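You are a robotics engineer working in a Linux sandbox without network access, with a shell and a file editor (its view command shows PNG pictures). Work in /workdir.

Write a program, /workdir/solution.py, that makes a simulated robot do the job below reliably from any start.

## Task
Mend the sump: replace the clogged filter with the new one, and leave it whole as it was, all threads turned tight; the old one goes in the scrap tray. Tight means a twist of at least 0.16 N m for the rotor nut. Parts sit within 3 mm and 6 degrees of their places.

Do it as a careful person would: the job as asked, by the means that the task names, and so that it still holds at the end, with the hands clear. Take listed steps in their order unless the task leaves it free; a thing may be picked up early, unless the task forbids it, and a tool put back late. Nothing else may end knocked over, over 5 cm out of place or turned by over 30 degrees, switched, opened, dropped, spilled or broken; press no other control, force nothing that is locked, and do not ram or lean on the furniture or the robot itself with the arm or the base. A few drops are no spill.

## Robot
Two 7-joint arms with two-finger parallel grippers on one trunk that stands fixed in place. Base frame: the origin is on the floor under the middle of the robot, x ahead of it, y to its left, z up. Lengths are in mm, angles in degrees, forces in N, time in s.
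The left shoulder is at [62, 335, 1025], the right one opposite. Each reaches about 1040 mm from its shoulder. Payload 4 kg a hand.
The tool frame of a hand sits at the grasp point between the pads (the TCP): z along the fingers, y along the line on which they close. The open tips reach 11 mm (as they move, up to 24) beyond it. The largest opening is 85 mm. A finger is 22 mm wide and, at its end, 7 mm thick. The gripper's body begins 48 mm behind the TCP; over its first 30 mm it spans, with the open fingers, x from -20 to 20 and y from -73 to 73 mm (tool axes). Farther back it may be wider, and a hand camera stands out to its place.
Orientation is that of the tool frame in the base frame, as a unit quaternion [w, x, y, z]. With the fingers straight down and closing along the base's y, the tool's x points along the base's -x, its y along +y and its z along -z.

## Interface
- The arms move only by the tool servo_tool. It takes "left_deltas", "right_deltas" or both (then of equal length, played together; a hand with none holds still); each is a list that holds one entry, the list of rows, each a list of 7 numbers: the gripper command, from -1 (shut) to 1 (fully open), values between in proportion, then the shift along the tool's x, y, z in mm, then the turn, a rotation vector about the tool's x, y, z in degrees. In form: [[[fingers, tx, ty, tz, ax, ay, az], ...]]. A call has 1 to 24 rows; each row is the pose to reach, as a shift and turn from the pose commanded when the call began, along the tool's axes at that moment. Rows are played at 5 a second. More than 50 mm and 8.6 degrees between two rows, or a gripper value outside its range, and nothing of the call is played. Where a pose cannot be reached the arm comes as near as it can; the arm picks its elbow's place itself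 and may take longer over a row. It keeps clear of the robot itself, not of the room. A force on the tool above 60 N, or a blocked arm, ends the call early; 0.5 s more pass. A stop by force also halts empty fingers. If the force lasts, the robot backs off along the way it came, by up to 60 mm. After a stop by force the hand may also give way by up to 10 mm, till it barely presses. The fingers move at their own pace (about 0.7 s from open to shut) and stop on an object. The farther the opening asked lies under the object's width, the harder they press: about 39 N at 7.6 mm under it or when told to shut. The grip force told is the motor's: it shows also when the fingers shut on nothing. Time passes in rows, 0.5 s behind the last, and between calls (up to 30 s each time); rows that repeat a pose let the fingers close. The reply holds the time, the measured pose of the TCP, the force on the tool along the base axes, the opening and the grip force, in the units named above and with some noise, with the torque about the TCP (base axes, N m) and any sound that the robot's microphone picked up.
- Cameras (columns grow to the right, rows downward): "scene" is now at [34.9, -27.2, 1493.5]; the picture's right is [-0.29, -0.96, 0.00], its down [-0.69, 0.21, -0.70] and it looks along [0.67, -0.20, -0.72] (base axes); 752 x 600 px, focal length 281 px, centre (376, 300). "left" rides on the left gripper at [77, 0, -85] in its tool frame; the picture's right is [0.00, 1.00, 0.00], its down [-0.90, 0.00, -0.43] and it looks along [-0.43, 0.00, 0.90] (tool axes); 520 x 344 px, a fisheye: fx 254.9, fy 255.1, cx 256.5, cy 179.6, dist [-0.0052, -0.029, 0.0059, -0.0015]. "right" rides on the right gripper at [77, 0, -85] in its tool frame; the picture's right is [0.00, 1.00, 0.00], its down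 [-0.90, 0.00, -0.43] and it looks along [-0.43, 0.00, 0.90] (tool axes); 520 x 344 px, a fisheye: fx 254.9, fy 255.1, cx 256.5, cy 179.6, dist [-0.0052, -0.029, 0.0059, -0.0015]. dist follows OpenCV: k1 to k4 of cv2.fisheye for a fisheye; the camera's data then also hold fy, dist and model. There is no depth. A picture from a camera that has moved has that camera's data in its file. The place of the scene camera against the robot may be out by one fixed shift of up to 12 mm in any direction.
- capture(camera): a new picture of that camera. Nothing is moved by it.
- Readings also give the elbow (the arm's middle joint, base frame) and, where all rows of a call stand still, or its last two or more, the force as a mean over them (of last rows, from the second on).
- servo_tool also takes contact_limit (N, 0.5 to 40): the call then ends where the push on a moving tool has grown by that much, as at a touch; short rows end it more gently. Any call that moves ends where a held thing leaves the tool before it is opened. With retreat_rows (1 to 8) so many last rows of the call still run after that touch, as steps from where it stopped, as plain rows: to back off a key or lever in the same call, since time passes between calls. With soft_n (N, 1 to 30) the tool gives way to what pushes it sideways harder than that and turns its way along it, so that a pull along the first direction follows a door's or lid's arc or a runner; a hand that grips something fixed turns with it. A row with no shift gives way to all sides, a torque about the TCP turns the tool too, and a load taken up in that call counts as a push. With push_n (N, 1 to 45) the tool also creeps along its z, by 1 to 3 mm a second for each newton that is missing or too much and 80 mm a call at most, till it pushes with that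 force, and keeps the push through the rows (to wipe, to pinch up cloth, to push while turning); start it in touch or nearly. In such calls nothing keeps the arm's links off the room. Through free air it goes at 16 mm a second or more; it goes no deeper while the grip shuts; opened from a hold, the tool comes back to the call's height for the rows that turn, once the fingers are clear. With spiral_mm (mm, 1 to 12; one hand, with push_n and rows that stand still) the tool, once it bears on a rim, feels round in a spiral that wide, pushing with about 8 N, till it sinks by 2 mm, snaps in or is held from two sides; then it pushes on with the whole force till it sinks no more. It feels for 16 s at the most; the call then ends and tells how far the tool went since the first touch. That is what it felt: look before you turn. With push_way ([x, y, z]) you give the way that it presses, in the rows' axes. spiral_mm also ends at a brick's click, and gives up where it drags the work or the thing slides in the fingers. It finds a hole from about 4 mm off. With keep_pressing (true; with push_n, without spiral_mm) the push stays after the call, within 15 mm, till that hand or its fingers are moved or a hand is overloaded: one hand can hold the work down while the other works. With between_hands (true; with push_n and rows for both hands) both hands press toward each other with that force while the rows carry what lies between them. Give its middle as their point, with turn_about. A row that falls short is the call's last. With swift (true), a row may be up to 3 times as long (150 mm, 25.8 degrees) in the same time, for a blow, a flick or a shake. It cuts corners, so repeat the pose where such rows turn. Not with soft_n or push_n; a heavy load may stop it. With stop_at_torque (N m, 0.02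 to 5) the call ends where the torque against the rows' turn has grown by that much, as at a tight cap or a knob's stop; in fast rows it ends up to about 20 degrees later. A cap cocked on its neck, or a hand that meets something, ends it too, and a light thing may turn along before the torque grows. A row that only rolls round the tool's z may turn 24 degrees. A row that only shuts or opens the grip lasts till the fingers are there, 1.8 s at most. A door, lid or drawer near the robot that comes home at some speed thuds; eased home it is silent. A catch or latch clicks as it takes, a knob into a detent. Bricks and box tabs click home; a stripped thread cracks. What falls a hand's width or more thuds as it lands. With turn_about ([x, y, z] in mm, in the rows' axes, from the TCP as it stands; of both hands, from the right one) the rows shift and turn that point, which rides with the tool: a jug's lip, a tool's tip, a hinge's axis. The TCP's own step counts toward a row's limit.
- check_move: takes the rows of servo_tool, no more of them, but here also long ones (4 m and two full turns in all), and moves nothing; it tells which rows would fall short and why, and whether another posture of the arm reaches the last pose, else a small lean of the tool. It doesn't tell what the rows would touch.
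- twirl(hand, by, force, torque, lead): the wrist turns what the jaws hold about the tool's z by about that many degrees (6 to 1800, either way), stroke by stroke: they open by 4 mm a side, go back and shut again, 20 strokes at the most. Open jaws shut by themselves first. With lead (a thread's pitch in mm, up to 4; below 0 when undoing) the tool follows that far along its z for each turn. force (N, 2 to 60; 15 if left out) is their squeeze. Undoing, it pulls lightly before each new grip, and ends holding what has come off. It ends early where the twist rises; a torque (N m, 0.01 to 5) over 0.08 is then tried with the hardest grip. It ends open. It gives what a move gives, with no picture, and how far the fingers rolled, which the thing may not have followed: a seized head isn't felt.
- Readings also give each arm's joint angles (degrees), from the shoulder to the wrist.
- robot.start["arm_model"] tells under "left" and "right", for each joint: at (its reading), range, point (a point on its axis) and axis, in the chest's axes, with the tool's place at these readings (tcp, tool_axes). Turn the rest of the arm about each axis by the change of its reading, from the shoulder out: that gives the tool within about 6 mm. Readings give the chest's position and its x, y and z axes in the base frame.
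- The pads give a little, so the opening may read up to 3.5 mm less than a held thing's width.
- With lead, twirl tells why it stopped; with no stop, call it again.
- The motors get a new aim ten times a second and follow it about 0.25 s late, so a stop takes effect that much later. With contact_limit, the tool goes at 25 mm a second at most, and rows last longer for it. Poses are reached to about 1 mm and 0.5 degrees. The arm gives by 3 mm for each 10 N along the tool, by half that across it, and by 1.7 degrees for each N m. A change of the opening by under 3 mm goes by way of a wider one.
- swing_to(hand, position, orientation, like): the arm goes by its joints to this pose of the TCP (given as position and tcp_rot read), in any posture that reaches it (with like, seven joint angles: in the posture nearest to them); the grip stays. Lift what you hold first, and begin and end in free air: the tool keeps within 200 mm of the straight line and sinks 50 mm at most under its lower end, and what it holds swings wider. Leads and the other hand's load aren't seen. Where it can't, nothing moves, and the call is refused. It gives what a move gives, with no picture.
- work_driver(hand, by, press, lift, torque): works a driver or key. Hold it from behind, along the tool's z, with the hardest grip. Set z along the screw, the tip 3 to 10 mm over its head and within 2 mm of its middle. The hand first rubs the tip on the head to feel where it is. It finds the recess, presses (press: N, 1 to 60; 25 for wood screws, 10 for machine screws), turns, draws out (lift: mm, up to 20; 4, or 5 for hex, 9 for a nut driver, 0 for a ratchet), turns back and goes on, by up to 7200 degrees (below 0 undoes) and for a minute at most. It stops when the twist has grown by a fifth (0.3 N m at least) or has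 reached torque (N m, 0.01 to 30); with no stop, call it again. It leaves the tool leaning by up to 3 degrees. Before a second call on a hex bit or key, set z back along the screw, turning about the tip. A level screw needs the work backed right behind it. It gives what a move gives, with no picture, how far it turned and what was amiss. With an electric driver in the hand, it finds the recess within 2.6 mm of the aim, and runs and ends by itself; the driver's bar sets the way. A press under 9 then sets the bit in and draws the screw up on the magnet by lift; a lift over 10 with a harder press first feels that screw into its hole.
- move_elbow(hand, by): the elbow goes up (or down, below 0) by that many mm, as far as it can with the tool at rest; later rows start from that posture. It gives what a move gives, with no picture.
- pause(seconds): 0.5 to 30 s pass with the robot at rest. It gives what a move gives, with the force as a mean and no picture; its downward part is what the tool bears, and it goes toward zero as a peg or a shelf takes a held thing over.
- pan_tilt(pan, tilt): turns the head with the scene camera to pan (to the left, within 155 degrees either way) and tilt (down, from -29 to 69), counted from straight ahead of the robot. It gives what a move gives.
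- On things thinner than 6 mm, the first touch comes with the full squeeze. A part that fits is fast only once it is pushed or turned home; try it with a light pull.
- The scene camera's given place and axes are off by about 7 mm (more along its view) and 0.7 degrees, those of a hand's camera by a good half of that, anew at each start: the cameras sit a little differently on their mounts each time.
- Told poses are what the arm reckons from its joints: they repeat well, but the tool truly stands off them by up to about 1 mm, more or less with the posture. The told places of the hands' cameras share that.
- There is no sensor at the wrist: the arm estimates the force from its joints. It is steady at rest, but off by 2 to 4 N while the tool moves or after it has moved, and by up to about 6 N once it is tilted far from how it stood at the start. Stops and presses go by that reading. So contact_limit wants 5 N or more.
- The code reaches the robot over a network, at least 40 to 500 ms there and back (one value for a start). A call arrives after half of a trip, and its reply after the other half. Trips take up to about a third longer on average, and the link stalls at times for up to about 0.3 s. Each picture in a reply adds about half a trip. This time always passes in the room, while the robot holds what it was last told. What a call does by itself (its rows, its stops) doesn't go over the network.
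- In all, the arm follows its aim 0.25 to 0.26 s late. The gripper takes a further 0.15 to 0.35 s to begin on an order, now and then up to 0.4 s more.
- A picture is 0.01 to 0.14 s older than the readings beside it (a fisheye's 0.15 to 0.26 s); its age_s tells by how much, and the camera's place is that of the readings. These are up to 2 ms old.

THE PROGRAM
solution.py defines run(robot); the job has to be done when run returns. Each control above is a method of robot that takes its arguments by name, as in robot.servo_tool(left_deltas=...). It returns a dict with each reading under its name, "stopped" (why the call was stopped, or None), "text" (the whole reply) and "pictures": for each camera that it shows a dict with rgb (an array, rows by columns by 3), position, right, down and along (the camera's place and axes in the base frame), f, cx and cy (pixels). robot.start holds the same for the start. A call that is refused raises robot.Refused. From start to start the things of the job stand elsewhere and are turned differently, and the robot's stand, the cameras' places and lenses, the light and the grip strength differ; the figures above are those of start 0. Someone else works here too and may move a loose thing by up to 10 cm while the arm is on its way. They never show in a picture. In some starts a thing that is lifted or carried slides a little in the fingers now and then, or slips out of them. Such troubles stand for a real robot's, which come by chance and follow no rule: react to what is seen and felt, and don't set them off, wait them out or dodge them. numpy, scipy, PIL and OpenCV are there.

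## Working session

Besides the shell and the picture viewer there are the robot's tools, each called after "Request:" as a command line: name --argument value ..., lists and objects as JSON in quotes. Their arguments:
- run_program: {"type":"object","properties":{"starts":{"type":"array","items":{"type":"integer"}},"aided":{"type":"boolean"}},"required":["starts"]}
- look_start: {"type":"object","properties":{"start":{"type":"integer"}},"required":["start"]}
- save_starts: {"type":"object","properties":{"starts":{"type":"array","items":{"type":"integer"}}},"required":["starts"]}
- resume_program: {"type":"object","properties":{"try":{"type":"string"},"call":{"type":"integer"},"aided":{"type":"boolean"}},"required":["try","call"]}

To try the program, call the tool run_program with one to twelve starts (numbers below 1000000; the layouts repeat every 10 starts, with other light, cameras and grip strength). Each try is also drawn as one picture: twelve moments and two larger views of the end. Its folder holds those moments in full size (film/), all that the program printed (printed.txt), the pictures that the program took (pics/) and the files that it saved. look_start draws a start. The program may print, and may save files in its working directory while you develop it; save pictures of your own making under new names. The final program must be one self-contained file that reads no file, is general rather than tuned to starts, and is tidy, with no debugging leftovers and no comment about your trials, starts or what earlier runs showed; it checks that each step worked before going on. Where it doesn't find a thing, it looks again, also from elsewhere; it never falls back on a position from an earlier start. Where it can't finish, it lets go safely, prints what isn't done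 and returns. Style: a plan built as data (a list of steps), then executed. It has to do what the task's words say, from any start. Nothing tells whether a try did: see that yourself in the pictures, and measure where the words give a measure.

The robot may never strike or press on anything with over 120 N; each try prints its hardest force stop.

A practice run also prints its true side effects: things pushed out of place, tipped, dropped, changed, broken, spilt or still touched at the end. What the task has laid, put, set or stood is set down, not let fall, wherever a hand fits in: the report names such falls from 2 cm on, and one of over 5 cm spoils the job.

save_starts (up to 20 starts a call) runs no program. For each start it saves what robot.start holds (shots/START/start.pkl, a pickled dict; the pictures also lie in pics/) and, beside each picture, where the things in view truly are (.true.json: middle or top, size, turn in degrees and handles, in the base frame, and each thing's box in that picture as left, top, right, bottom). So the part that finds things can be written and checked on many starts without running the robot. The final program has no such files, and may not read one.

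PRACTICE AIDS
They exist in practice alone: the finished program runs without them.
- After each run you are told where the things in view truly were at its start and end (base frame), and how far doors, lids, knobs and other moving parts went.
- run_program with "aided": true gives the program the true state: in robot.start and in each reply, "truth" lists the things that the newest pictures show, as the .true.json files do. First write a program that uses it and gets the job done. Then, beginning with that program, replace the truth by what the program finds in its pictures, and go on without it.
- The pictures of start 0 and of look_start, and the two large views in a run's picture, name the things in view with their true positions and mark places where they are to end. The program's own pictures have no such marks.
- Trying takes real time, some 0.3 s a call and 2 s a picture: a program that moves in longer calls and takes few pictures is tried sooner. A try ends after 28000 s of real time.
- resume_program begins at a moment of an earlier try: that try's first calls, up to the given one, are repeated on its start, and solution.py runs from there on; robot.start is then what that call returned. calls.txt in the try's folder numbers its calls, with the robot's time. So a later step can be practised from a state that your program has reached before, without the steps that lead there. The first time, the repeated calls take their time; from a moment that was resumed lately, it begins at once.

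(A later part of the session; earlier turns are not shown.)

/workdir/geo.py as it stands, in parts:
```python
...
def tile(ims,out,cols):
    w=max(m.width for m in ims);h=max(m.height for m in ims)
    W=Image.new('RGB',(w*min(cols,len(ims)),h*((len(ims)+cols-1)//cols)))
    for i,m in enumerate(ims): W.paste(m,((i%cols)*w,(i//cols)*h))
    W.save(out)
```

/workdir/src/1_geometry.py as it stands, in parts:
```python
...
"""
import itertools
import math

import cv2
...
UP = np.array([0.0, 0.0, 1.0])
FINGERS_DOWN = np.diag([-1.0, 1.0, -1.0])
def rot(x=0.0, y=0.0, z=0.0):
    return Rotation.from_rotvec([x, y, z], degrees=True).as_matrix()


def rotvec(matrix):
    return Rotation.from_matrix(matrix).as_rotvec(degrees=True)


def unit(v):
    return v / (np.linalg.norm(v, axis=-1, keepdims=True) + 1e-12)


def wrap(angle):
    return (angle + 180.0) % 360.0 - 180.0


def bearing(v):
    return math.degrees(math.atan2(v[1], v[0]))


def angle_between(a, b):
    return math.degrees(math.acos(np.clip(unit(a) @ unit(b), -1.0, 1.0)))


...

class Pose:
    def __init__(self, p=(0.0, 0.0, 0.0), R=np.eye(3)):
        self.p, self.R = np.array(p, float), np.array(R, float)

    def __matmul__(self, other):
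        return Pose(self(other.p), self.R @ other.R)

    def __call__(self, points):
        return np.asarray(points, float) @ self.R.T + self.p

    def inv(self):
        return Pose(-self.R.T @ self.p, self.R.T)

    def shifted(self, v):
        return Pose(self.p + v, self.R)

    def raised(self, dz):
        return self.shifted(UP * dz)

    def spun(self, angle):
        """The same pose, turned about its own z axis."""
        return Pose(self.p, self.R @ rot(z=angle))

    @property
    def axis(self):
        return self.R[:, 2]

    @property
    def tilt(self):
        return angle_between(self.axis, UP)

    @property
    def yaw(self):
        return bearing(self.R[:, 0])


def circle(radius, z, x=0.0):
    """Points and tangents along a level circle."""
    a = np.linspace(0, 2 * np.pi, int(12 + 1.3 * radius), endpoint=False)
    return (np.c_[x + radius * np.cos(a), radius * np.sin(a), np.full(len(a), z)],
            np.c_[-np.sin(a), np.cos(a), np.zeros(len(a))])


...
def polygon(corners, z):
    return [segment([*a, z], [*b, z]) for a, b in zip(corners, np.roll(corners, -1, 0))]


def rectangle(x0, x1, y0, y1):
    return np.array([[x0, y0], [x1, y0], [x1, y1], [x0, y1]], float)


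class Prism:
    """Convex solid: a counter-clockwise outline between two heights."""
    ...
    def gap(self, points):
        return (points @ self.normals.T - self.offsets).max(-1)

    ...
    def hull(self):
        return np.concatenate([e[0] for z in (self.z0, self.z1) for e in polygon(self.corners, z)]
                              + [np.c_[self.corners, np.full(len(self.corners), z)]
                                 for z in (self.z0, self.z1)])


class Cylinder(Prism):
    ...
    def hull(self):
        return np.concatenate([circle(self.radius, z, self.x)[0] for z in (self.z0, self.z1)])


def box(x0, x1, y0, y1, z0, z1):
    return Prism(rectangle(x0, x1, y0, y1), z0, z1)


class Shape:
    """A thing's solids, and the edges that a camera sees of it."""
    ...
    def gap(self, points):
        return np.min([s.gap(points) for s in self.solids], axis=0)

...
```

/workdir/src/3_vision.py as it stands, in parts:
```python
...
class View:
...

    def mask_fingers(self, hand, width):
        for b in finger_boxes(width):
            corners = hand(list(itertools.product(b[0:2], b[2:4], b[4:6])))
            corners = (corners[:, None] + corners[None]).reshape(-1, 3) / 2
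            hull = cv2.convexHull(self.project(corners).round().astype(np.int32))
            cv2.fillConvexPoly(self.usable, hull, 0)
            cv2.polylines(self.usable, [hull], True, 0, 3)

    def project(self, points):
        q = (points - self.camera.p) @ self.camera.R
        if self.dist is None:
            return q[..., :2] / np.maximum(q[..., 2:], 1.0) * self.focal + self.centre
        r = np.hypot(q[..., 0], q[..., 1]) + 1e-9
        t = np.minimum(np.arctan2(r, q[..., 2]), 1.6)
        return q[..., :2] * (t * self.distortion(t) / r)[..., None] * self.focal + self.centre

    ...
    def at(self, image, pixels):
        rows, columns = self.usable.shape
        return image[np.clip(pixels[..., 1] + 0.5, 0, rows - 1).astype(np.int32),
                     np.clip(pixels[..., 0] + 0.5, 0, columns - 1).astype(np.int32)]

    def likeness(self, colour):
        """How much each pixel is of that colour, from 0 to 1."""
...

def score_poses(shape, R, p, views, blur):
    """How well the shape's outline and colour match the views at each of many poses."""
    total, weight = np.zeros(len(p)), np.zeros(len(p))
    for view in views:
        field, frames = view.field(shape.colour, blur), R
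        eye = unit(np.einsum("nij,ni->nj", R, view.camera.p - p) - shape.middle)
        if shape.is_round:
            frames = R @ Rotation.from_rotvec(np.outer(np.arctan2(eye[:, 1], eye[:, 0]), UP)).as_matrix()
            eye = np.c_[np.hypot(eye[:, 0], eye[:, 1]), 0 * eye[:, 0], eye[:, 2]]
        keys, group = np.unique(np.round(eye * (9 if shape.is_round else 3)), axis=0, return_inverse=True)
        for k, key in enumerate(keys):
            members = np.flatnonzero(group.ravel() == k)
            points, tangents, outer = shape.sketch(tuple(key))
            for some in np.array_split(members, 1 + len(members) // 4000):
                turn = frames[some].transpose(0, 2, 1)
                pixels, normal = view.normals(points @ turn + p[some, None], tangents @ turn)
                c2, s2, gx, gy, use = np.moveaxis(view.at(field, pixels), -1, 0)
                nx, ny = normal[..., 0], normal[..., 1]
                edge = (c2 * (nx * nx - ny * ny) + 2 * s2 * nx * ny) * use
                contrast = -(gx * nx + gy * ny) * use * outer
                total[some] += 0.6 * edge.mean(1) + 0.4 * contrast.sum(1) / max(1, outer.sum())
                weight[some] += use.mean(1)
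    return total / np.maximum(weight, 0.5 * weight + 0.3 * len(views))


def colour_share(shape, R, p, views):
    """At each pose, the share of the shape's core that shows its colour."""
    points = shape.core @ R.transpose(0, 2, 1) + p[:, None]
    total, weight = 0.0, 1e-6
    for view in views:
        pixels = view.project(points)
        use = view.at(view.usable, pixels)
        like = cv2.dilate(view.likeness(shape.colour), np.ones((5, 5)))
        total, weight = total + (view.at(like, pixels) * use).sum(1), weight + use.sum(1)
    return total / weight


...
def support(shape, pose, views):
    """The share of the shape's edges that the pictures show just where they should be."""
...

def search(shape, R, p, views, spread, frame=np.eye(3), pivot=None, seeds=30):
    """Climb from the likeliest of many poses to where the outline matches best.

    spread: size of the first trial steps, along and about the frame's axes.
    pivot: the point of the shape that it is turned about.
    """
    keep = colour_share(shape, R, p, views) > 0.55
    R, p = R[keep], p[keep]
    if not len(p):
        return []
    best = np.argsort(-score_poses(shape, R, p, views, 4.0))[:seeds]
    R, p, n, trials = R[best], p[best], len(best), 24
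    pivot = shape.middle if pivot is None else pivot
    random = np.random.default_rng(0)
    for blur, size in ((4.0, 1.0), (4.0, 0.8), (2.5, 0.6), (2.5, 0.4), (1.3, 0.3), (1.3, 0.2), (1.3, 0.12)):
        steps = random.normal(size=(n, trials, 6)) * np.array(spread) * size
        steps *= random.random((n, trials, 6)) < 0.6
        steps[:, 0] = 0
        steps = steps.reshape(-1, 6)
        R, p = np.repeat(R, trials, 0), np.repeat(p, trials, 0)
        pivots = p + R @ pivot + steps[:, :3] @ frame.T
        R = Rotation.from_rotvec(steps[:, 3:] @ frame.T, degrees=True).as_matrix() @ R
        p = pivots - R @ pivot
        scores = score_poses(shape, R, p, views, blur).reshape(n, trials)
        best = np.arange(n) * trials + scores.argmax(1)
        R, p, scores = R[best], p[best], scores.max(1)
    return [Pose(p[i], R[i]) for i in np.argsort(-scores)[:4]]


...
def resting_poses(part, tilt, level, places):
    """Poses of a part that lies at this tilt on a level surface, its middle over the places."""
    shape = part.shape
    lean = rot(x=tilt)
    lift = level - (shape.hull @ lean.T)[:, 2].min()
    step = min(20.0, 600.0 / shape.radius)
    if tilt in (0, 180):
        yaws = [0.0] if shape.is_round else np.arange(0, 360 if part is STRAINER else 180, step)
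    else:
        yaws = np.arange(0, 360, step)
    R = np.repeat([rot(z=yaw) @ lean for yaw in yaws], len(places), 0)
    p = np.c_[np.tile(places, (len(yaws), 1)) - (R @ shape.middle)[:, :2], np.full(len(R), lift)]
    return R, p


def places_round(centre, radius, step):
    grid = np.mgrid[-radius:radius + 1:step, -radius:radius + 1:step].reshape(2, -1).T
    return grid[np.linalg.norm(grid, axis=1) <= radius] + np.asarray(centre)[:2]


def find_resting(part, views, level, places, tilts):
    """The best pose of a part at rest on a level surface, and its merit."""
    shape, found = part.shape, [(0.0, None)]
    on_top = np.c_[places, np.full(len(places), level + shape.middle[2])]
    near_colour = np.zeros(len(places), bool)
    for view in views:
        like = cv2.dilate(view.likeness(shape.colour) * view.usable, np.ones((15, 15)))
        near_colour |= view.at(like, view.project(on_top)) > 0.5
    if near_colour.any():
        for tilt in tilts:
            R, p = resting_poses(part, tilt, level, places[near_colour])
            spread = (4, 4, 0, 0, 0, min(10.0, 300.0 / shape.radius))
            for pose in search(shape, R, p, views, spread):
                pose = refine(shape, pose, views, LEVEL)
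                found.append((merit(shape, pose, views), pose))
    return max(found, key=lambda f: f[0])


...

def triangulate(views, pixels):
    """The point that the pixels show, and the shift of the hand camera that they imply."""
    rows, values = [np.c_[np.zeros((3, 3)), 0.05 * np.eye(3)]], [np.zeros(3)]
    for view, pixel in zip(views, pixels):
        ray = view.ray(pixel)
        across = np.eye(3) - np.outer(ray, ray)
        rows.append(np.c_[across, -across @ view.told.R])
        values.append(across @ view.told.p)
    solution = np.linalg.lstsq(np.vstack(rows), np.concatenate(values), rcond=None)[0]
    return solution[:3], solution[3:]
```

```bash
cd /workdir && python3 - <<'E'
import re
g=open('src/1_geometry.py').read()
g=g.replace('''import itertools
import math
''','''import functools
import itertools
import math
from typing import NamedTuple
''')
g=g.replace('''def bearing(v):
    return math.degrees(math.atan2(v[1], v[0]))


def angle_between(a, b):
    return math.degrees(math.acos(np.clip(unit(a) @ unit(b), -1.0, 1.0)))
''','''def length(v):
    return np.linalg.norm(v, axis=-1)


def bearing(v):
    return np.degrees(np.arctan2(v[..., 1], v[..., 0]))


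def angle_between(a, b):
    return np.degrees(np.arccos(np.clip((unit(a) * unit(b)).sum(-1), -1.0, 1.0)))


def twist(R):
    """How much of a rotation is a turn about the z axis."""
    return np.degrees(np.arctan2(R[..., 1, 0] - R[..., 0, 1], R[..., 0, 0] + R[..., 1, 1]))
''')
a=g.index('class Pose:'); b=g.index('def circle(')
g=g[:a]+'''class Pose:
    """A place and a rotation, or an array of them."""

    def __init__(self, p=(0.0, 0.0, 0.0), R=np.eye(3)):
        self.p, self.R = np.array(p, float), np.array(R, float)

    @staticmethod
    def stack(poses):
        return Pose([pose.p for pose in poses], [pose.R for pose in poses])

    def __getitem__(self, index):
        return Pose(self.p[index], self.R[index])

    def __matmul__(self, other):
        return Pose(self.p + (self.R @ other.p[..., None])[..., 0], self.R @ other.R)

    def __call__(self, points):
        return np.asarray(points, float) @ self.R.T + self.p

    def inv(self):
        return Pose(-self.R.T @ self.p, self.R.T)

    def shifted(self, v):
        return Pose(self.p + v, self.R)

    def raised(self, dz):
        return self.shifted(UP * dz)

    def backed(self, distance):
        return self.shifted(-distance * self.axis)

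    def spun(self, angle):
        """The same pose, turned about its own z axis."""
        return Pose(self.p, self.R @ rot(z=angle))

    def apart(self, other):
        """Distance and angle to another pose."""
        return length(other.p - self.p), length(rotvec(other.R @ self.R.T))

    @property
    def axis(self):
        return self.R[..., 2]

    @property
    def tilt(self):
        return angle_between(self.axis, UP)

    @property
    def yaw(self):
        return bearing(self.R[..., 0])


'''+g[b:]
g=g.replace('''        return np.concatenate([e[0] for z in (self.z0, self.z1) for e in polygon(self.corners, z)]
                              + [np.c_[self.corners, np.full(len(self.corners), z)]
                                 for z in (self.z0, self.z1)])
''','''        rims = [e[0] for z in (self.z0, self.z1) for e in polygon(self.corners, z)]
        return np.concatenate(rims + [self.uprights(self.corners)])

    def uprights(self, corners):
        heights = np.linspace(self.z0, self.z1, 2 + int((self.z1 - self.z0) / 12))
        return np.array([[*c, z] for c in corners for z in heights])
''')
g=g.replace('''        return np.concatenate([circle(self.radius, z, self.x)[0] for z in (self.z0, self.z1)])
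''','''        rims = [circle(self.radius, z, self.x)[0] for z in (self.z0, self.z1)]
        return np.concatenate(rims + [self.uprights(self.corners[::4])])
''')
g=g.rstrip('\n')+'''


def gap_between(a, pose_a, b, pose_b):
    """About how far two shapes are from touching; below 0 where they overlap."""
    rough = length(pose_a(a.middle) - pose_b(b.middle)) - a.radius - b.radius
    if rough > 30:
        return rough
    relative = pose_a.inv() @ pose_b
    return min(a.gap(relative(b.hull)).min(), b.gap(relative.inv()(a.hull)).min())


'''
open('src/1_geometry.py','w').write(g)
E
cat > src/2_models.py <<'E'
# ---------------------------------------------------------------- the hand

PAD_DEPTH = 8.0     # from the finger tips back to where the pads bear


def tip_reach(width):
    """How far the finger tips stand beyond the TCP at this opening."""
    return math.sqrt(57.0 ** 2 - (width / 2 - 5) ** 2) - 32.5


def finger_boxes(width):
    """The fingers in the tool frame, as (x0, x1, y0, y1, z0, z1)."""
    tip, y = tip_reach(width), width / 2
    spans = [(11, y, y + 7, tip - 20, tip), (11, y, y + 11, tip - 38, tip - 20),
             (16, y, y + 31, tip - 56, tip - 38), (20, 0, max(66, y + 31), -80, min(-40, tip - 56))]
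    return [(-x, x, *sorted((s * y0, s * y1)), z0, z1) for x, y0, y1, z0, z1 in spans for s in (1, -1)]


@functools.lru_cache(None)
def hand_shape(width):
    """The fingers, the hand camera and the wrist, in the tool frame."""
    return Shape([box(*b) for b in finger_boxes(width)]
                 + [box(40, 98, -22, 22, -130, -72), Cylinder(40, -150, -80), Cylinder(48, -360, -150)])


class Grip(NamedTuple):
    pose: Pose      # of the tool, in the frame of the part
    width: float
    lean: float     # from the part's axis


def grips_on(width, tip_z, azimuths, leans):
    """Grips across a part's axis whose finger tips end at tip_z; leans over 90 come from below."""
    grips = []
    for azimuth, lean, side in itertools.product(azimuths, leans, (1, -1)):
        if side > 0 or lean % 180:
            R = rot(z=azimuth) @ rot(y=side * lean) @ FINGERS_DOWN
            dip = PAD_DEPTH * abs(R[2, 2]) + 11 * abs(R[2, 0])
            pads = Pose(UP * (tip_z + (dip if lean <= 90 else -dip)), R)
            grips.append(Grip(pads.backed(tip_reach(width) - PAD_DEPTH), width, lean))
    return grips


# ---------------------------------------------------------------- the things of the job

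class Part:
    """A loose thing.  Its frame is at the middle of its foot, with z up as it is built in."""

    def __init__(self, name, shape, rests, seat=(0, 0, 0), entry=0.0, grips=(), exposed=None):
        self.name, self.shape = name, shape
        self.rests = rests                  # tilts at which it can lie on something level
        self.seat = Pose(seat)              # its place in the frame of the sump
        self.entry = entry                  # height over that place at which it enters the sump
        self.grips = grips
        self.exposed = exposed or shape     # what can be seen of it when it is built in


POST_X, WELL_X, FLOOR_Z, PLATE_Z, RIM_Z, STUD_Z = 45.0, -45.0, 50.0, 70.5, 73.0, 139.0
TRAY_FLOOR = 4.0
ROTOR_ARM = np.array([[15, -16], [136, -10], [136, 10], [15, 16]], float)
ALL_ROUND = range(0, 360, 15)
FROM_ABOVE, FROM_BELOW = (0, 8, 16, 24, 32, 40, 50, 60, 70, 80, 90), (100, 115, 130, 145, 160, 180)


def filter_part(name, colour):
    shape = Shape([Cylinder(25.3, 0, 44), Cylinder(26, 44, 62)], colour, [circle(20.7, 62)],
                  core=[(0, 0, 12), (0, 0, 31), (0, 0, 50)], is_round=True)
    exposed = Shape([Cylinder(26, 44, 62)], colour, [circle(20.7, 62)],
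                    core=[(23, 0, 62), (-23, 0, 62), (0, 23, 62), (0, -23, 62)], is_round=True)
    grips = grips_on(52, 47, ALL_ROUND, FROM_ABOVE) + grips_on(51, 30, ALL_ROUND, FROM_BELOW)
    return Part(name, shape, [0, 90, 180], (WELL_X, 0, 6), 44, grips, exposed)


NUT = Part("rotor nut",
           Shape([Cylinder(9, 0, 5), Cylinder(15.8, 5, 17)], "orange",
                 [circle(3.8, 17), circle(3.8, 0)], core=[(8, 0, 11), (-8, 0, 11)], is_round=True),
           [0, 90, 180], (POST_X, 0, 125), 14,
           grips_on(32, 3, ALL_ROUND, FROM_ABOVE) + grips_on(32, 14, ALL_ROUND, FROM_BELOW))
ROTOR = Part("spray rotor",
             Shape([Cylinder(21, 0, 22), Prism(ROTOR_ARM, 2, 16), Prism(-ROTOR_ARM, 2, 16)], "grey",
                   [circle(6.3, 22)], core=[(x, 0, 12) for x in (-120, -70, -15, 15, 70, 120)]),
             [0], (POST_X, 0, 102), 37, grips_on(42, 4, (0, 180), FROM_ABOVE[:6]))
BASKET = Part("blue basket",
              Shape([Cylinder(18.5, 0, 38.5), Cylinder(27, 38.5, 41.5), Cylinder(13, 41.5, 61)],
                    "blue", core=[(0, 0, 10), (0, 0, 35), (0, 0, 52)], is_round=True),
              [0, 77, 180], (WELL_X, 0, 32), 38.5,
              grips_on(26, 44, ALL_ROUND, FROM_ABOVE) + grips_on(37, 28, ALL_ROUND, FROM_BELOW),
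              Shape([Cylinder(27, 38.5, 41.5), Cylinder(13, 41.5, 61)], "blue", is_round=True))
STRAINER = Part("flat strainer",
                Shape([box(-96, 96, -60, 60, 0, 1.5), box(-5, 5, -20, 20, 1.5, 21)], "grey",
                      [circle(20, 1.5, WELL_X), circle(11, 1.5, POST_X)],
                      core=[(x, y, 1) for x in (-80, 0, 80) for y in (-45, 45)]),
                [0], (0, 0, 69), 70,
                grips_on(40, 4, (0, 180), FROM_ABOVE[:4]) + grips_on(10, 4, (90, 270), FROM_ABOVE[:6]))
OLD_FILTER = filter_part("clogged filter", "brown")
NEW_FILTER = filter_part("new filter", "grey")
TRAY = Part("scrap tray",
            Shape([box(-65, 65, -55, 55, 0, TRAY_FLOOR)]
                  + [box(x - 1.5, x + 1.5, -55, 55, 0, 35) for x in (-63.5, 63.5)]
                  + [box(-65, 65, y - 1.5, y + 1.5, 0, 35) for y in (-53.5, 53.5)], "red",
                  drawn=[box(-64, 64, -54, 54, 0, 35)],
                  core=[(x, y, 20) for x in (-45, 45) for y in (-35, 35)]), [0])
LEAFLET = Part("leaflet",
               Shape([box(-210, 210, -148, 148, 0, 2)], "grey",
                     core=[(x, y, 1) for x in (-190, 0, 190) for y in (-138, 138)]), [63])

HOUSING = Shape(
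    [box(-100, 100, -64, 64, 0, FLOOR_Z), box(-60, 45, 64, 106, 0, FLOOR_Z), box(-122, 122, -10, 10, 0, 8),
     Cylinder(10, FLOOR_Z, 102, POST_X), Cylinder(6, 102, 125, POST_X), Cylinder(4, 125, STUD_Z, POST_X)]
    + [box(x - 5, x + 5, -64, 64, FLOOR_Z, RIM_Z) for x in (-95, 95)]
    + [box(-100, 100, y - 5, y + 5, FLOOR_Z, RIM_Z) for y in (-59, 59)])
WHOLE_SUMP = Shape(
    [box(-100, 100, -64, 64, 0, PLATE_Z), Cylinder(21, 102, 124, POST_X),
     Cylinder(15.8, 130, 142, POST_X), Cylinder(27, PLATE_Z, 73.5, WELL_X),
     Cylinder(13, 73.5, 93, WELL_X)],
    marks=[circle(3.8, 142, POST_X)] + polygon(rectangle(-96, 96, -60, 60), PLATE_Z)
    + polygon(rectangle(-100, 100, -64, 64), RIM_Z))
WHOLE_SUMP.drawn = WHOLE_SUMP.solids[1:]
NUT_MIDDLE = NUT.seat((0, 0, 11))


E
cat > src/4_arm.py <<'E'
# ---------------------------------------------------------------- the arm

WRIST_BEHIND = 309.5
MAX_WRIST_REACH = 722.0
MAX_WIND = 135.0


class Trouble(Exception):
    """A move did not go as planned; looking again and another try may mend it."""


def hand_rotation(yaw, lean=(0.0, 0.0, 0.0)):
    return rot(*lean) @ rot(z=yaw) @ FINGERS_DOWN


def lean_and_yaw(R):
    return swing(-UP, R[:, 2]), twist(R @ FINGERS_DOWN)


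class Arm:
    """One arm.  Every move is counted from the measured pose, so errors do not add up."""

    def __init__(self, robot, side):
        self.robot, self.side = robot, side
        self.sign = 1.0 if side == "left" else -1.0
        chest = Pose(robot.start["chest position"], np.array(robot.start["chest axes"]).T)
        self.shoulder = chest(robot.start["arm_model"][side]["point"][1])
        self.read(robot.start)
        self.opening = self.width

    def read(self, reply):
        w, x, y, z = reply[self.side + "_tcp_rot"]
        self.pose = Pose(reply[self.side + "_position"], Rotation.from_quat([x, y, z, w]).as_matrix())
        self.width = reply[self.side + "_width"]
        self.joints = reply[self.side + "_joint angles"]
        return reply["stopped"]

    def to_wrist(self, pose):
        return pose.p - WRIST_BEHIND * pose.axis - self.shoulder

    def heading(self, point):
        return bearing(point - self.shoulder)

    def wind(self, pose):
        """About how far the last joint is wound from the middle of its range."""
        return wrap(twist(pose.R @ FINGERS_DOWN) - bearing(self.to_wrist(pose)) - 180)

    def strain(self, pose, lift=0.0):
        """How awkward the pose is; infinite where it cannot be reached, or not lifted from."""
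        reach = np.maximum(length(self.to_wrist(pose)), length(self.to_wrist(pose.raised(lift))))
        wind, lean = abs(self.wind(pose)), 180 - pose.tilt
        cost = lean + 0.1 * wind + 0.4 * np.maximum(0, reach - 700)
        return np.where((300 < reach) & (reach < MAX_WRIST_REACH) & (wind < MAX_WIND) & (lean < 82),
                        cost, np.inf)

    def within_reach(self, pose):
        """The pose, drawn level toward the shoulder as far as reach needs."""
        wrist = self.to_wrist(pose)
        excess = length(wrist[:2]) - math.sqrt(max(MAX_WRIST_REACH ** 2 - wrist[2] ** 2, 0))
        return pose.shifted(-max(excess, 0) * unit(wrist * [1, 1, 0]))

    def facing(self, point, back=0.0, wind=0.0, lean=0.0):
        """The pose with the tool's axis through the point, leaning outward as far as reach needs."""
        heading = self.heading(point)
        for outward in np.arange(lean, 50, 3.0):
            pose = Pose(point, hand_rotation(heading + 180 + wind, rot(z=heading) @ [0, -outward, 0]))
            if length(self.to_wrist(pose.backed(back))) < MAX_WRIST_REACH - 12:
                break
        return self.within_reach(pose.backed(back))

    def play(self, poses, **options):
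        """Run through the poses; returns why the arm stopped early, or None."""
        fingers = float(np.clip(self.opening / 42.5 - 1, -1, 1))
        for i in range(0, len(poses), 24):
            base = self.pose.inv()
            rows = [[fingers, *map(float, step.p), *map(float, rotvec(step.R))]
                    for step in (base @ pose for pose in poses[i:i + 24])]
            try:
                stopped = self.read(self.robot.servo_tool(**{self.side + "_deltas": [rows]}, **options))
            except self.robot.Refused as refusal:
                stopped = str(refusal)
            if stopped:
                return stopped
        return None

    def path(self, start, goal, step):
        """Poses from start to goal, turning the way round that the last joint allows."""
        (lean0, yaw0), (lean1, yaw1) = lean_and_yaw(start.R), lean_and_yaw(goal.R)
        wound = -self.sign * self.joints[6]
        turn = wrap(yaw1 - yaw0)
        if abs(turn) > 30:
            turn = (self.wind(goal) - wound - wrap(self.wind(start) - wound)
                    + wrap(bearing(self.to_wrist(goal)) - bearing(self.to_wrist(start))))
        n = math.ceil(max(length(goal.p - start.p) / step, (abs(turn) + length(lean1 - lean0)) / 7.0, 1))
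        return [Pose(start.p + (goal.p - start.p) * t,
                     hand_rotation(yaw0 + turn * t, lean0 + (lean1 - lean0) * t))
                for t in np.arange(1, n + 1) / n]

    def move(self, goal, step=30.0, **options):
        return self.play(self.path(self.pose, goal, step) + [goal], **options)

    def settle(self, goal, tolerance=0.35):
        """Take out the little that is left between the measured pose and the goal."""
        for _ in range(3):
            if max(self.pose.apart(goal)) < tolerance or self.move(goal, 2.0):
                break

    def swing(self, goal):
        """Go to the pose by the joints, into the plain elbow-up posture."""
        x, y, z, w = map(float, Rotation.from_matrix(goal.R).as_quat())
        like = [bearing(self.to_wrist(goal)), 10, 0, 85, 0, 85, -self.sign * self.wind(goal)]
        try:
            self.read(self.robot.swing_to(hand=self.side, position=[float(v) for v in goal.p],
                                          orientation=[w, x, y, z], like=[float(v) for v in like]))
        except self.robot.Refused:
            self.move(goal)

    def set_opening(self, opening):
        self.opening = opening
        return self.play([self.pose])

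    def twirl(self, by, **options):
        stopped = self.read(self.robot.twirl(hand=self.side, by=by, force=30, **options))
        return stopped or ""


E
cat > src/5_bench.py <<'E'
# ---------------------------------------------------------------- the bench

CELL = 5.0
TALLEST_THING = 62.0
ON_BENCH, IN_TRAY, IN_SUMP = "on the bench", "in the scrap tray", "in the sump"


class Bench:
    """What stands where, where there is room, and how a part can be gripped."""

    def __init__(self, sump, arm):
        self.sump, self.arm, self.level = sump, arm, sump.p[2]
        self.seats = {part: sump @ part.seat for part in (NUT, ROTOR, BASKET, STRAINER, OLD_FILTER)}
        self.where = dict(self.seats)
        self.seats[NEW_FILTER] = self.seats[OLD_FILTER]
        self.kept = {}      # room that is kept for parts still to come off
        self.origin = sump.p[:2] - 900
        x, y = np.mgrid[0:1800:CELL, 0:1800:CELL] + self.origin[:, None, None]
        self.cells = np.dstack([x, y, np.full(x.shape, self.level)])
        self.green = np.zeros(x.shape, np.uint8)

    def add_view(self, view):
        """Note where the view shows the bare bench top."""
        steep = length(self.cells - view.camera.p) < 2.6 * (view.camera.p[2] - self.level)
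        bare = view.at(view.likeness("green") * view.usable, view.project(self.cells)) > 0.5
        self.green |= np.uint8(steep & bare)

    def index(self, points):
        cell = np.clip(np.round((points[..., :2] - self.origin) / CELL), 0, len(self.cells) - 1)
        return tuple(np.moveaxis(cell.astype(int), -1, 0))

    def footprint(self, shape, pose):
        outline = cv2.convexHull(np.int32(np.c_[self.index(pose(shape.hull))[::-1]]))
        return cv2.fillConvexPoly(np.zeros_like(self.green), outline, 1) > 0

    def top(self):
        """The cells of the bench top, whether covered or not."""
        _, labels, stats, _ = cv2.connectedComponentsWithStats(self.green)
        largest = np.uint8(labels == 1 + stats[1:, cv2.CC_STAT_AREA].argmax())
        return cv2.fillConvexPoly(np.zeros_like(largest), cv2.convexHull(cv2.findNonZero(largest)), 1)

    def open_ground(self, places):
        """Those of the places at which a loose thing can stand on the bench."""
        ground = cv2.dilate(self.top(), np.ones((9, 9))) > 0
        housing = HOUSING.gap(self.sump.inv()(np.c_[places, np.full(len(places), self.level + 20)]))
        return places[ground[self.index(places)] & (housing > 5)]

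    def clearance(self, bodies, but=None):
        """The least gap between the (shape, pose) bodies and what stands on the bench."""
        things = [(HOUSING, self.sump)] + [(p.shape, pose) for p, pose in self.where.items() if p is not but]
        return min(min(self.height(*body), *(gap_between(*body, *thing) for thing in things))
                   for body in bodies)

    def height(self, shape, pose):
        return pose(shape.hull)[:, 2].min() - self.level

    def hand_fits(self, part, hand, opening, margin):
        """Whether the open hand can come to this pose along its own axis."""
        shape = hand_shape(opening)
        return all(self.clearance([(shape, hand.backed(back))], part) >= least
                   for back, least in ((0, 0.5), (7, margin), (25, margin), (45, margin)))

    def spots(self, part, tilts=(0,)):
        """Poses in which the part can be put on the bench, and how poor each one is."""
        free = cv2.morphologyEx(self.green, cv2.MORPH_CLOSE, np.ones((3, 3)))
        free[self.footprint(HOUSING, self.sump)] = 0
        for other, pose in [*self.where.items(), *self.kept.items()]:
            if other is not part and self.height(other.shape, pose) < 10:
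                free[self.footprint(other.shape, pose)] = 0
        room, inside = (CELL * cv2.distanceTransform(m, cv2.DIST_L2, 5) for m in (free, self.top()))
        places = self.cells[::3, ::3][room[::3, ::3] > 20][:, :2]
        reach = length(places - self.arm.shoulder[:2])
        places = places[(reach > 380) & (reach < 700)]
        poses, costs = [], []
        for tilt in tilts:
            many = resting_poses(part, tilt, self.level, places, 15.0)
            low, high = part.shape.hull.min(0), part.shape.hull.max(0)
            points = np.array(list(itertools.product(*map(np.linspace, low, high, (7, 5, 2)))))
            under = self.index(points @ many.R.transpose(0, 2, 1) + many.p[:, None])
            margin, outward = room[under].min(1), many.p - self.arm.shoulder
            cost = (-np.minimum(margin, 45) - 0.4 * np.minimum(inside[under].min(1), 90)
                    + 0.12 * np.maximum(0, length(outward[:, :2]) - 590)
                    + 0.02 * length(many.p - self.sump.p) + 0.5 * tilt)
            if not part.shape.is_round:
                cost += 8 * abs(np.sin(np.radians(many.yaw - bearing(outward))))
            best = [i for i in np.argsort(cost)[:120] if margin[i] >= 10]
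            for i, spin in itertools.product(best, ALL_ROUND if part.shape.is_round and not tilt else [0]):
                poses.append(many[i].spun(spin))
                costs.append(cost[i])
        return poses, np.array(costs)

    def targets(self, part, to):
        """Poses that the part may be brought to, and how poor each one is."""
        if to == ON_BENCH:
            return self.spots(part)
        place = self.seats[part] if to == IN_SUMP else self.where[TRAY].raised(TRAY_FLOOR)
        poses = [place.spun(spin) for spin in (ALL_ROUND if part.shape.is_round else [0])]
        return poses, np.zeros(len(poses))

    def lift_from(self, part, pose):
        """How far the part must rise from this pose before it can be carried."""
        seat = self.seats[part]
        if length((pose.p - seat.p)[:2]) < 10:
            return max(seat.p[2] + part.entry + 8 - pose.p[2], 10)
        return max(TALLEST_THING + 15 - self.height(part.shape, pose), 10)

    def plan(self, part, pose, grips, targets, held=False):
        """The least awkward (grip, opening, target) that takes the part from its pose to a target."""
        poses, costs = targets
        if not poses:
            return None
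        many, options = Pose.stack(poses), []
        for grip in grips:
            here = 0.0 if held else self.arm.strain(pose @ grip.pose, self.lift_from(part, pose))
            if np.isfinite(here):
                there = costs + self.arm.strain(many @ grip.pose, self.lift_from(part, poses[0]))
                if np.isfinite(there.min()):
                    options.append((here + there.min(), grip, there))
        options.sort(key=lambda option: option[0])
        for play, margin in ((16, 6), (9, 2)):
            for _, grip, there in options:
                opening = round(grip.width + play)
                if held or (gap_between(hand_shape(opening), grip.pose, part.shape, Pose()) > 0.5
                            and self.hand_fits(part, pose @ grip.pose, opening, margin)):
                    for i in np.argsort(there)[:40]:
                        if np.isfinite(there[i]) and self.hand_fits(part, poses[i] @ grip.pose, opening, margin):
                            return grip, opening, poses[i]
        return None

    def keep_room(self, parts):
        """Keep room on the bench for each of the parts, in this order of choice."""
        for part in parts:
            plan = self.plan(part, self.seats[part], part.grips, self.spots(part))
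            if plan:
                self.kept[part] = plan[2]


E
python3 - <<'E'
v=open('/workdir/src/3_vision.py').read()
v=v.replace('''    def mask_fingers(self, hand, width):
        for b in finger_boxes(width):
            corners = hand(list(itertools.product(b[0:2], b[2:4], b[4:6])))
            corners = (corners[:, None] + corners[None]).reshape(-1, 3) / 2
            hull = cv2.convexHull(self.project(corners).round().astype(np.int32))
            cv2.fillConvexPoly(self.usable, hull, 0)
            cv2.polylines(self.usable, [hull], True, 0, 3)
''','''    def mask(self, points):
        """Leave out the patch of the picture that the points span."""
        hull = cv2.convexHull(self.project(points).round().astype(np.int32))
        cv2.fillConvexPoly(self.usable, hull, 0)
        cv2.polylines(self.usable, [hull], True, 0, 3)
        self.maps = {}

    def mask_fingers(self, width):
        for b in finger_boxes(width):
            corners = self.hand(list(itertools.product(b[0:2], b[2:4], b[4:6])))
            self.mask((corners[:, None] + corners[None]).reshape(-1, 3) / 2)
''')
v=v.replace('''def score_poses(shape, R, p, views, blur):
    """How well the shape's outline and colour match the views at each of many poses."""
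''','''def score_poses(shape, many, views, blur):
    """How well the shape's outline and colour match the views at each of many poses."""
    p, R = many.p, many.R
''')
v=v.replace('''def colour_share(shape, R, p, views):''','''def colour_share(shape, many, views):''')
v=v.replace('''shape.core @ R.transpose(0, 2, 1) + p[:, None]''','''shape.core @ many.R.transpose(0, 2, 1) + many.p[:, None]''')
a=v.index('def search('); b=v.index('def places_round')
v=v[:a]+'''def search(shape, many, views, spread, frame=np.eye(3), pivot=None, seeds=30):
    """Climb from the likeliest of many poses to where the outline matches best.

    spread: size of the first trial steps, along and about the frame's axes.
    pivot: the point of the shape that it is turned about.
    """
    many = many[colour_share(shape, many, views) > 0.55]
    if not len(many.p):
        return []
    many = many[np.argsort(-score_poses(shape, many, views, 4.0))[:seeds]]
    n, trials, random = len(many.p), 24, np.random.default_rng(0)
    pivot = shape.middle if pivot is None else pivot
    for blur, size in ((4.0, 1.0), (4.0, 0.8), (2.5, 0.6), (2.5, 0.4), (1.3, 0.3), (1.3, 0.2), (1.3, 0.12)):
        steps = random.normal(size=(n * trials, 6)) * np.array(spread) * size
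        steps *= random.random((n * trials, 6)) < 0.6
        steps[::trials] = 0
        many = many[np.repeat(np.arange(n), trials)]
        R = Rotation.from_rotvec(steps[:, 3:] @ frame.T, degrees=True).as_matrix() @ many.R
        many = Pose(many.p + (many.R - R) @ pivot + steps[:, :3] @ frame.T, R)
        scores = score_poses(shape, many, views, blur).reshape(n, trials)
        many, scores = many[np.arange(n) * trials + scores.argmax(1)], scores.max(1)
    return [many[i] for i in np.argsort(-scores)[:4]]


def merit(shape, pose, views):
    """How sure a fit is: about 0.4 for clutter, 0.7 or more for a thing in plain view."""
    return (0.6 * support(shape, pose, views) + 0.5 * score_poses(shape, pose[None], views, 1.3)[0]
            - 0.3 * (1 - colour_share(shape, pose[None], views)[0]))


def resting_poses(part, tilt, level, places, step):
    """Poses of a part that lies at this tilt on a level surface, its middle over the places."""
    shape, lean = part.shape, rot(x=tilt)
    lift = level - (shape.hull @ lean.T)[:, 2].min()
    yaws = [0.0] if shape.is_round and tilt in (0, 180) else np.arange(0, 360, step)
    R = np.repeat([rot(z=yaw) @ lean for yaw in yaws], len(places), 0)
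    return Pose(np.c_[np.tile(places, (len(yaws), 1)) - (R @ shape.middle)[:, :2], np.full(len(R), lift)], R)


'''+v[b:]
v=v.replace('''            R, p = resting_poses(part, tilt, level, places[near_colour])
            spread = (4, 4, 0, 0, 0, min(10.0, 300.0 / shape.radius))
            for pose in search(shape, R, p, views, spread):''','''            step = min(20.0, 600.0 / shape.radius)
            many = resting_poses(part, tilt, level, places[near_colour], step)
            for pose in search(shape, many, views, (4, 4, 0, 0, 0, step / 2)):''')
v=v.replace('''def triangulate(views, pixels):
    """The point that the pixels show, and the shift of the hand camera that they imply."""
    rows, values = [np.c_[np.zeros((3, 3)), 0.05 * np.eye(3)]], [np.zeros(3)]''','''def triangulate(views, pixels, trust=1e3):
    """The point that the pixels show and, with little trust in its place, the camera's shift."""
    rows, values = [np.c_[np.zeros((3, 3)), trust * np.eye(3)]], [np.zeros(3)]''')
v=v.replace('''        rows.append(np.c_[across, -across @ view.told.R])
        values.append(across @ view.told.p)''','''        rows.append(np.c_[across, -across @ view.camera.R])
        values.append(across @ view.camera.p)''')
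open('/workdir/src/3_vision.py','w').write(v)
E
```

```text
(no output)
```

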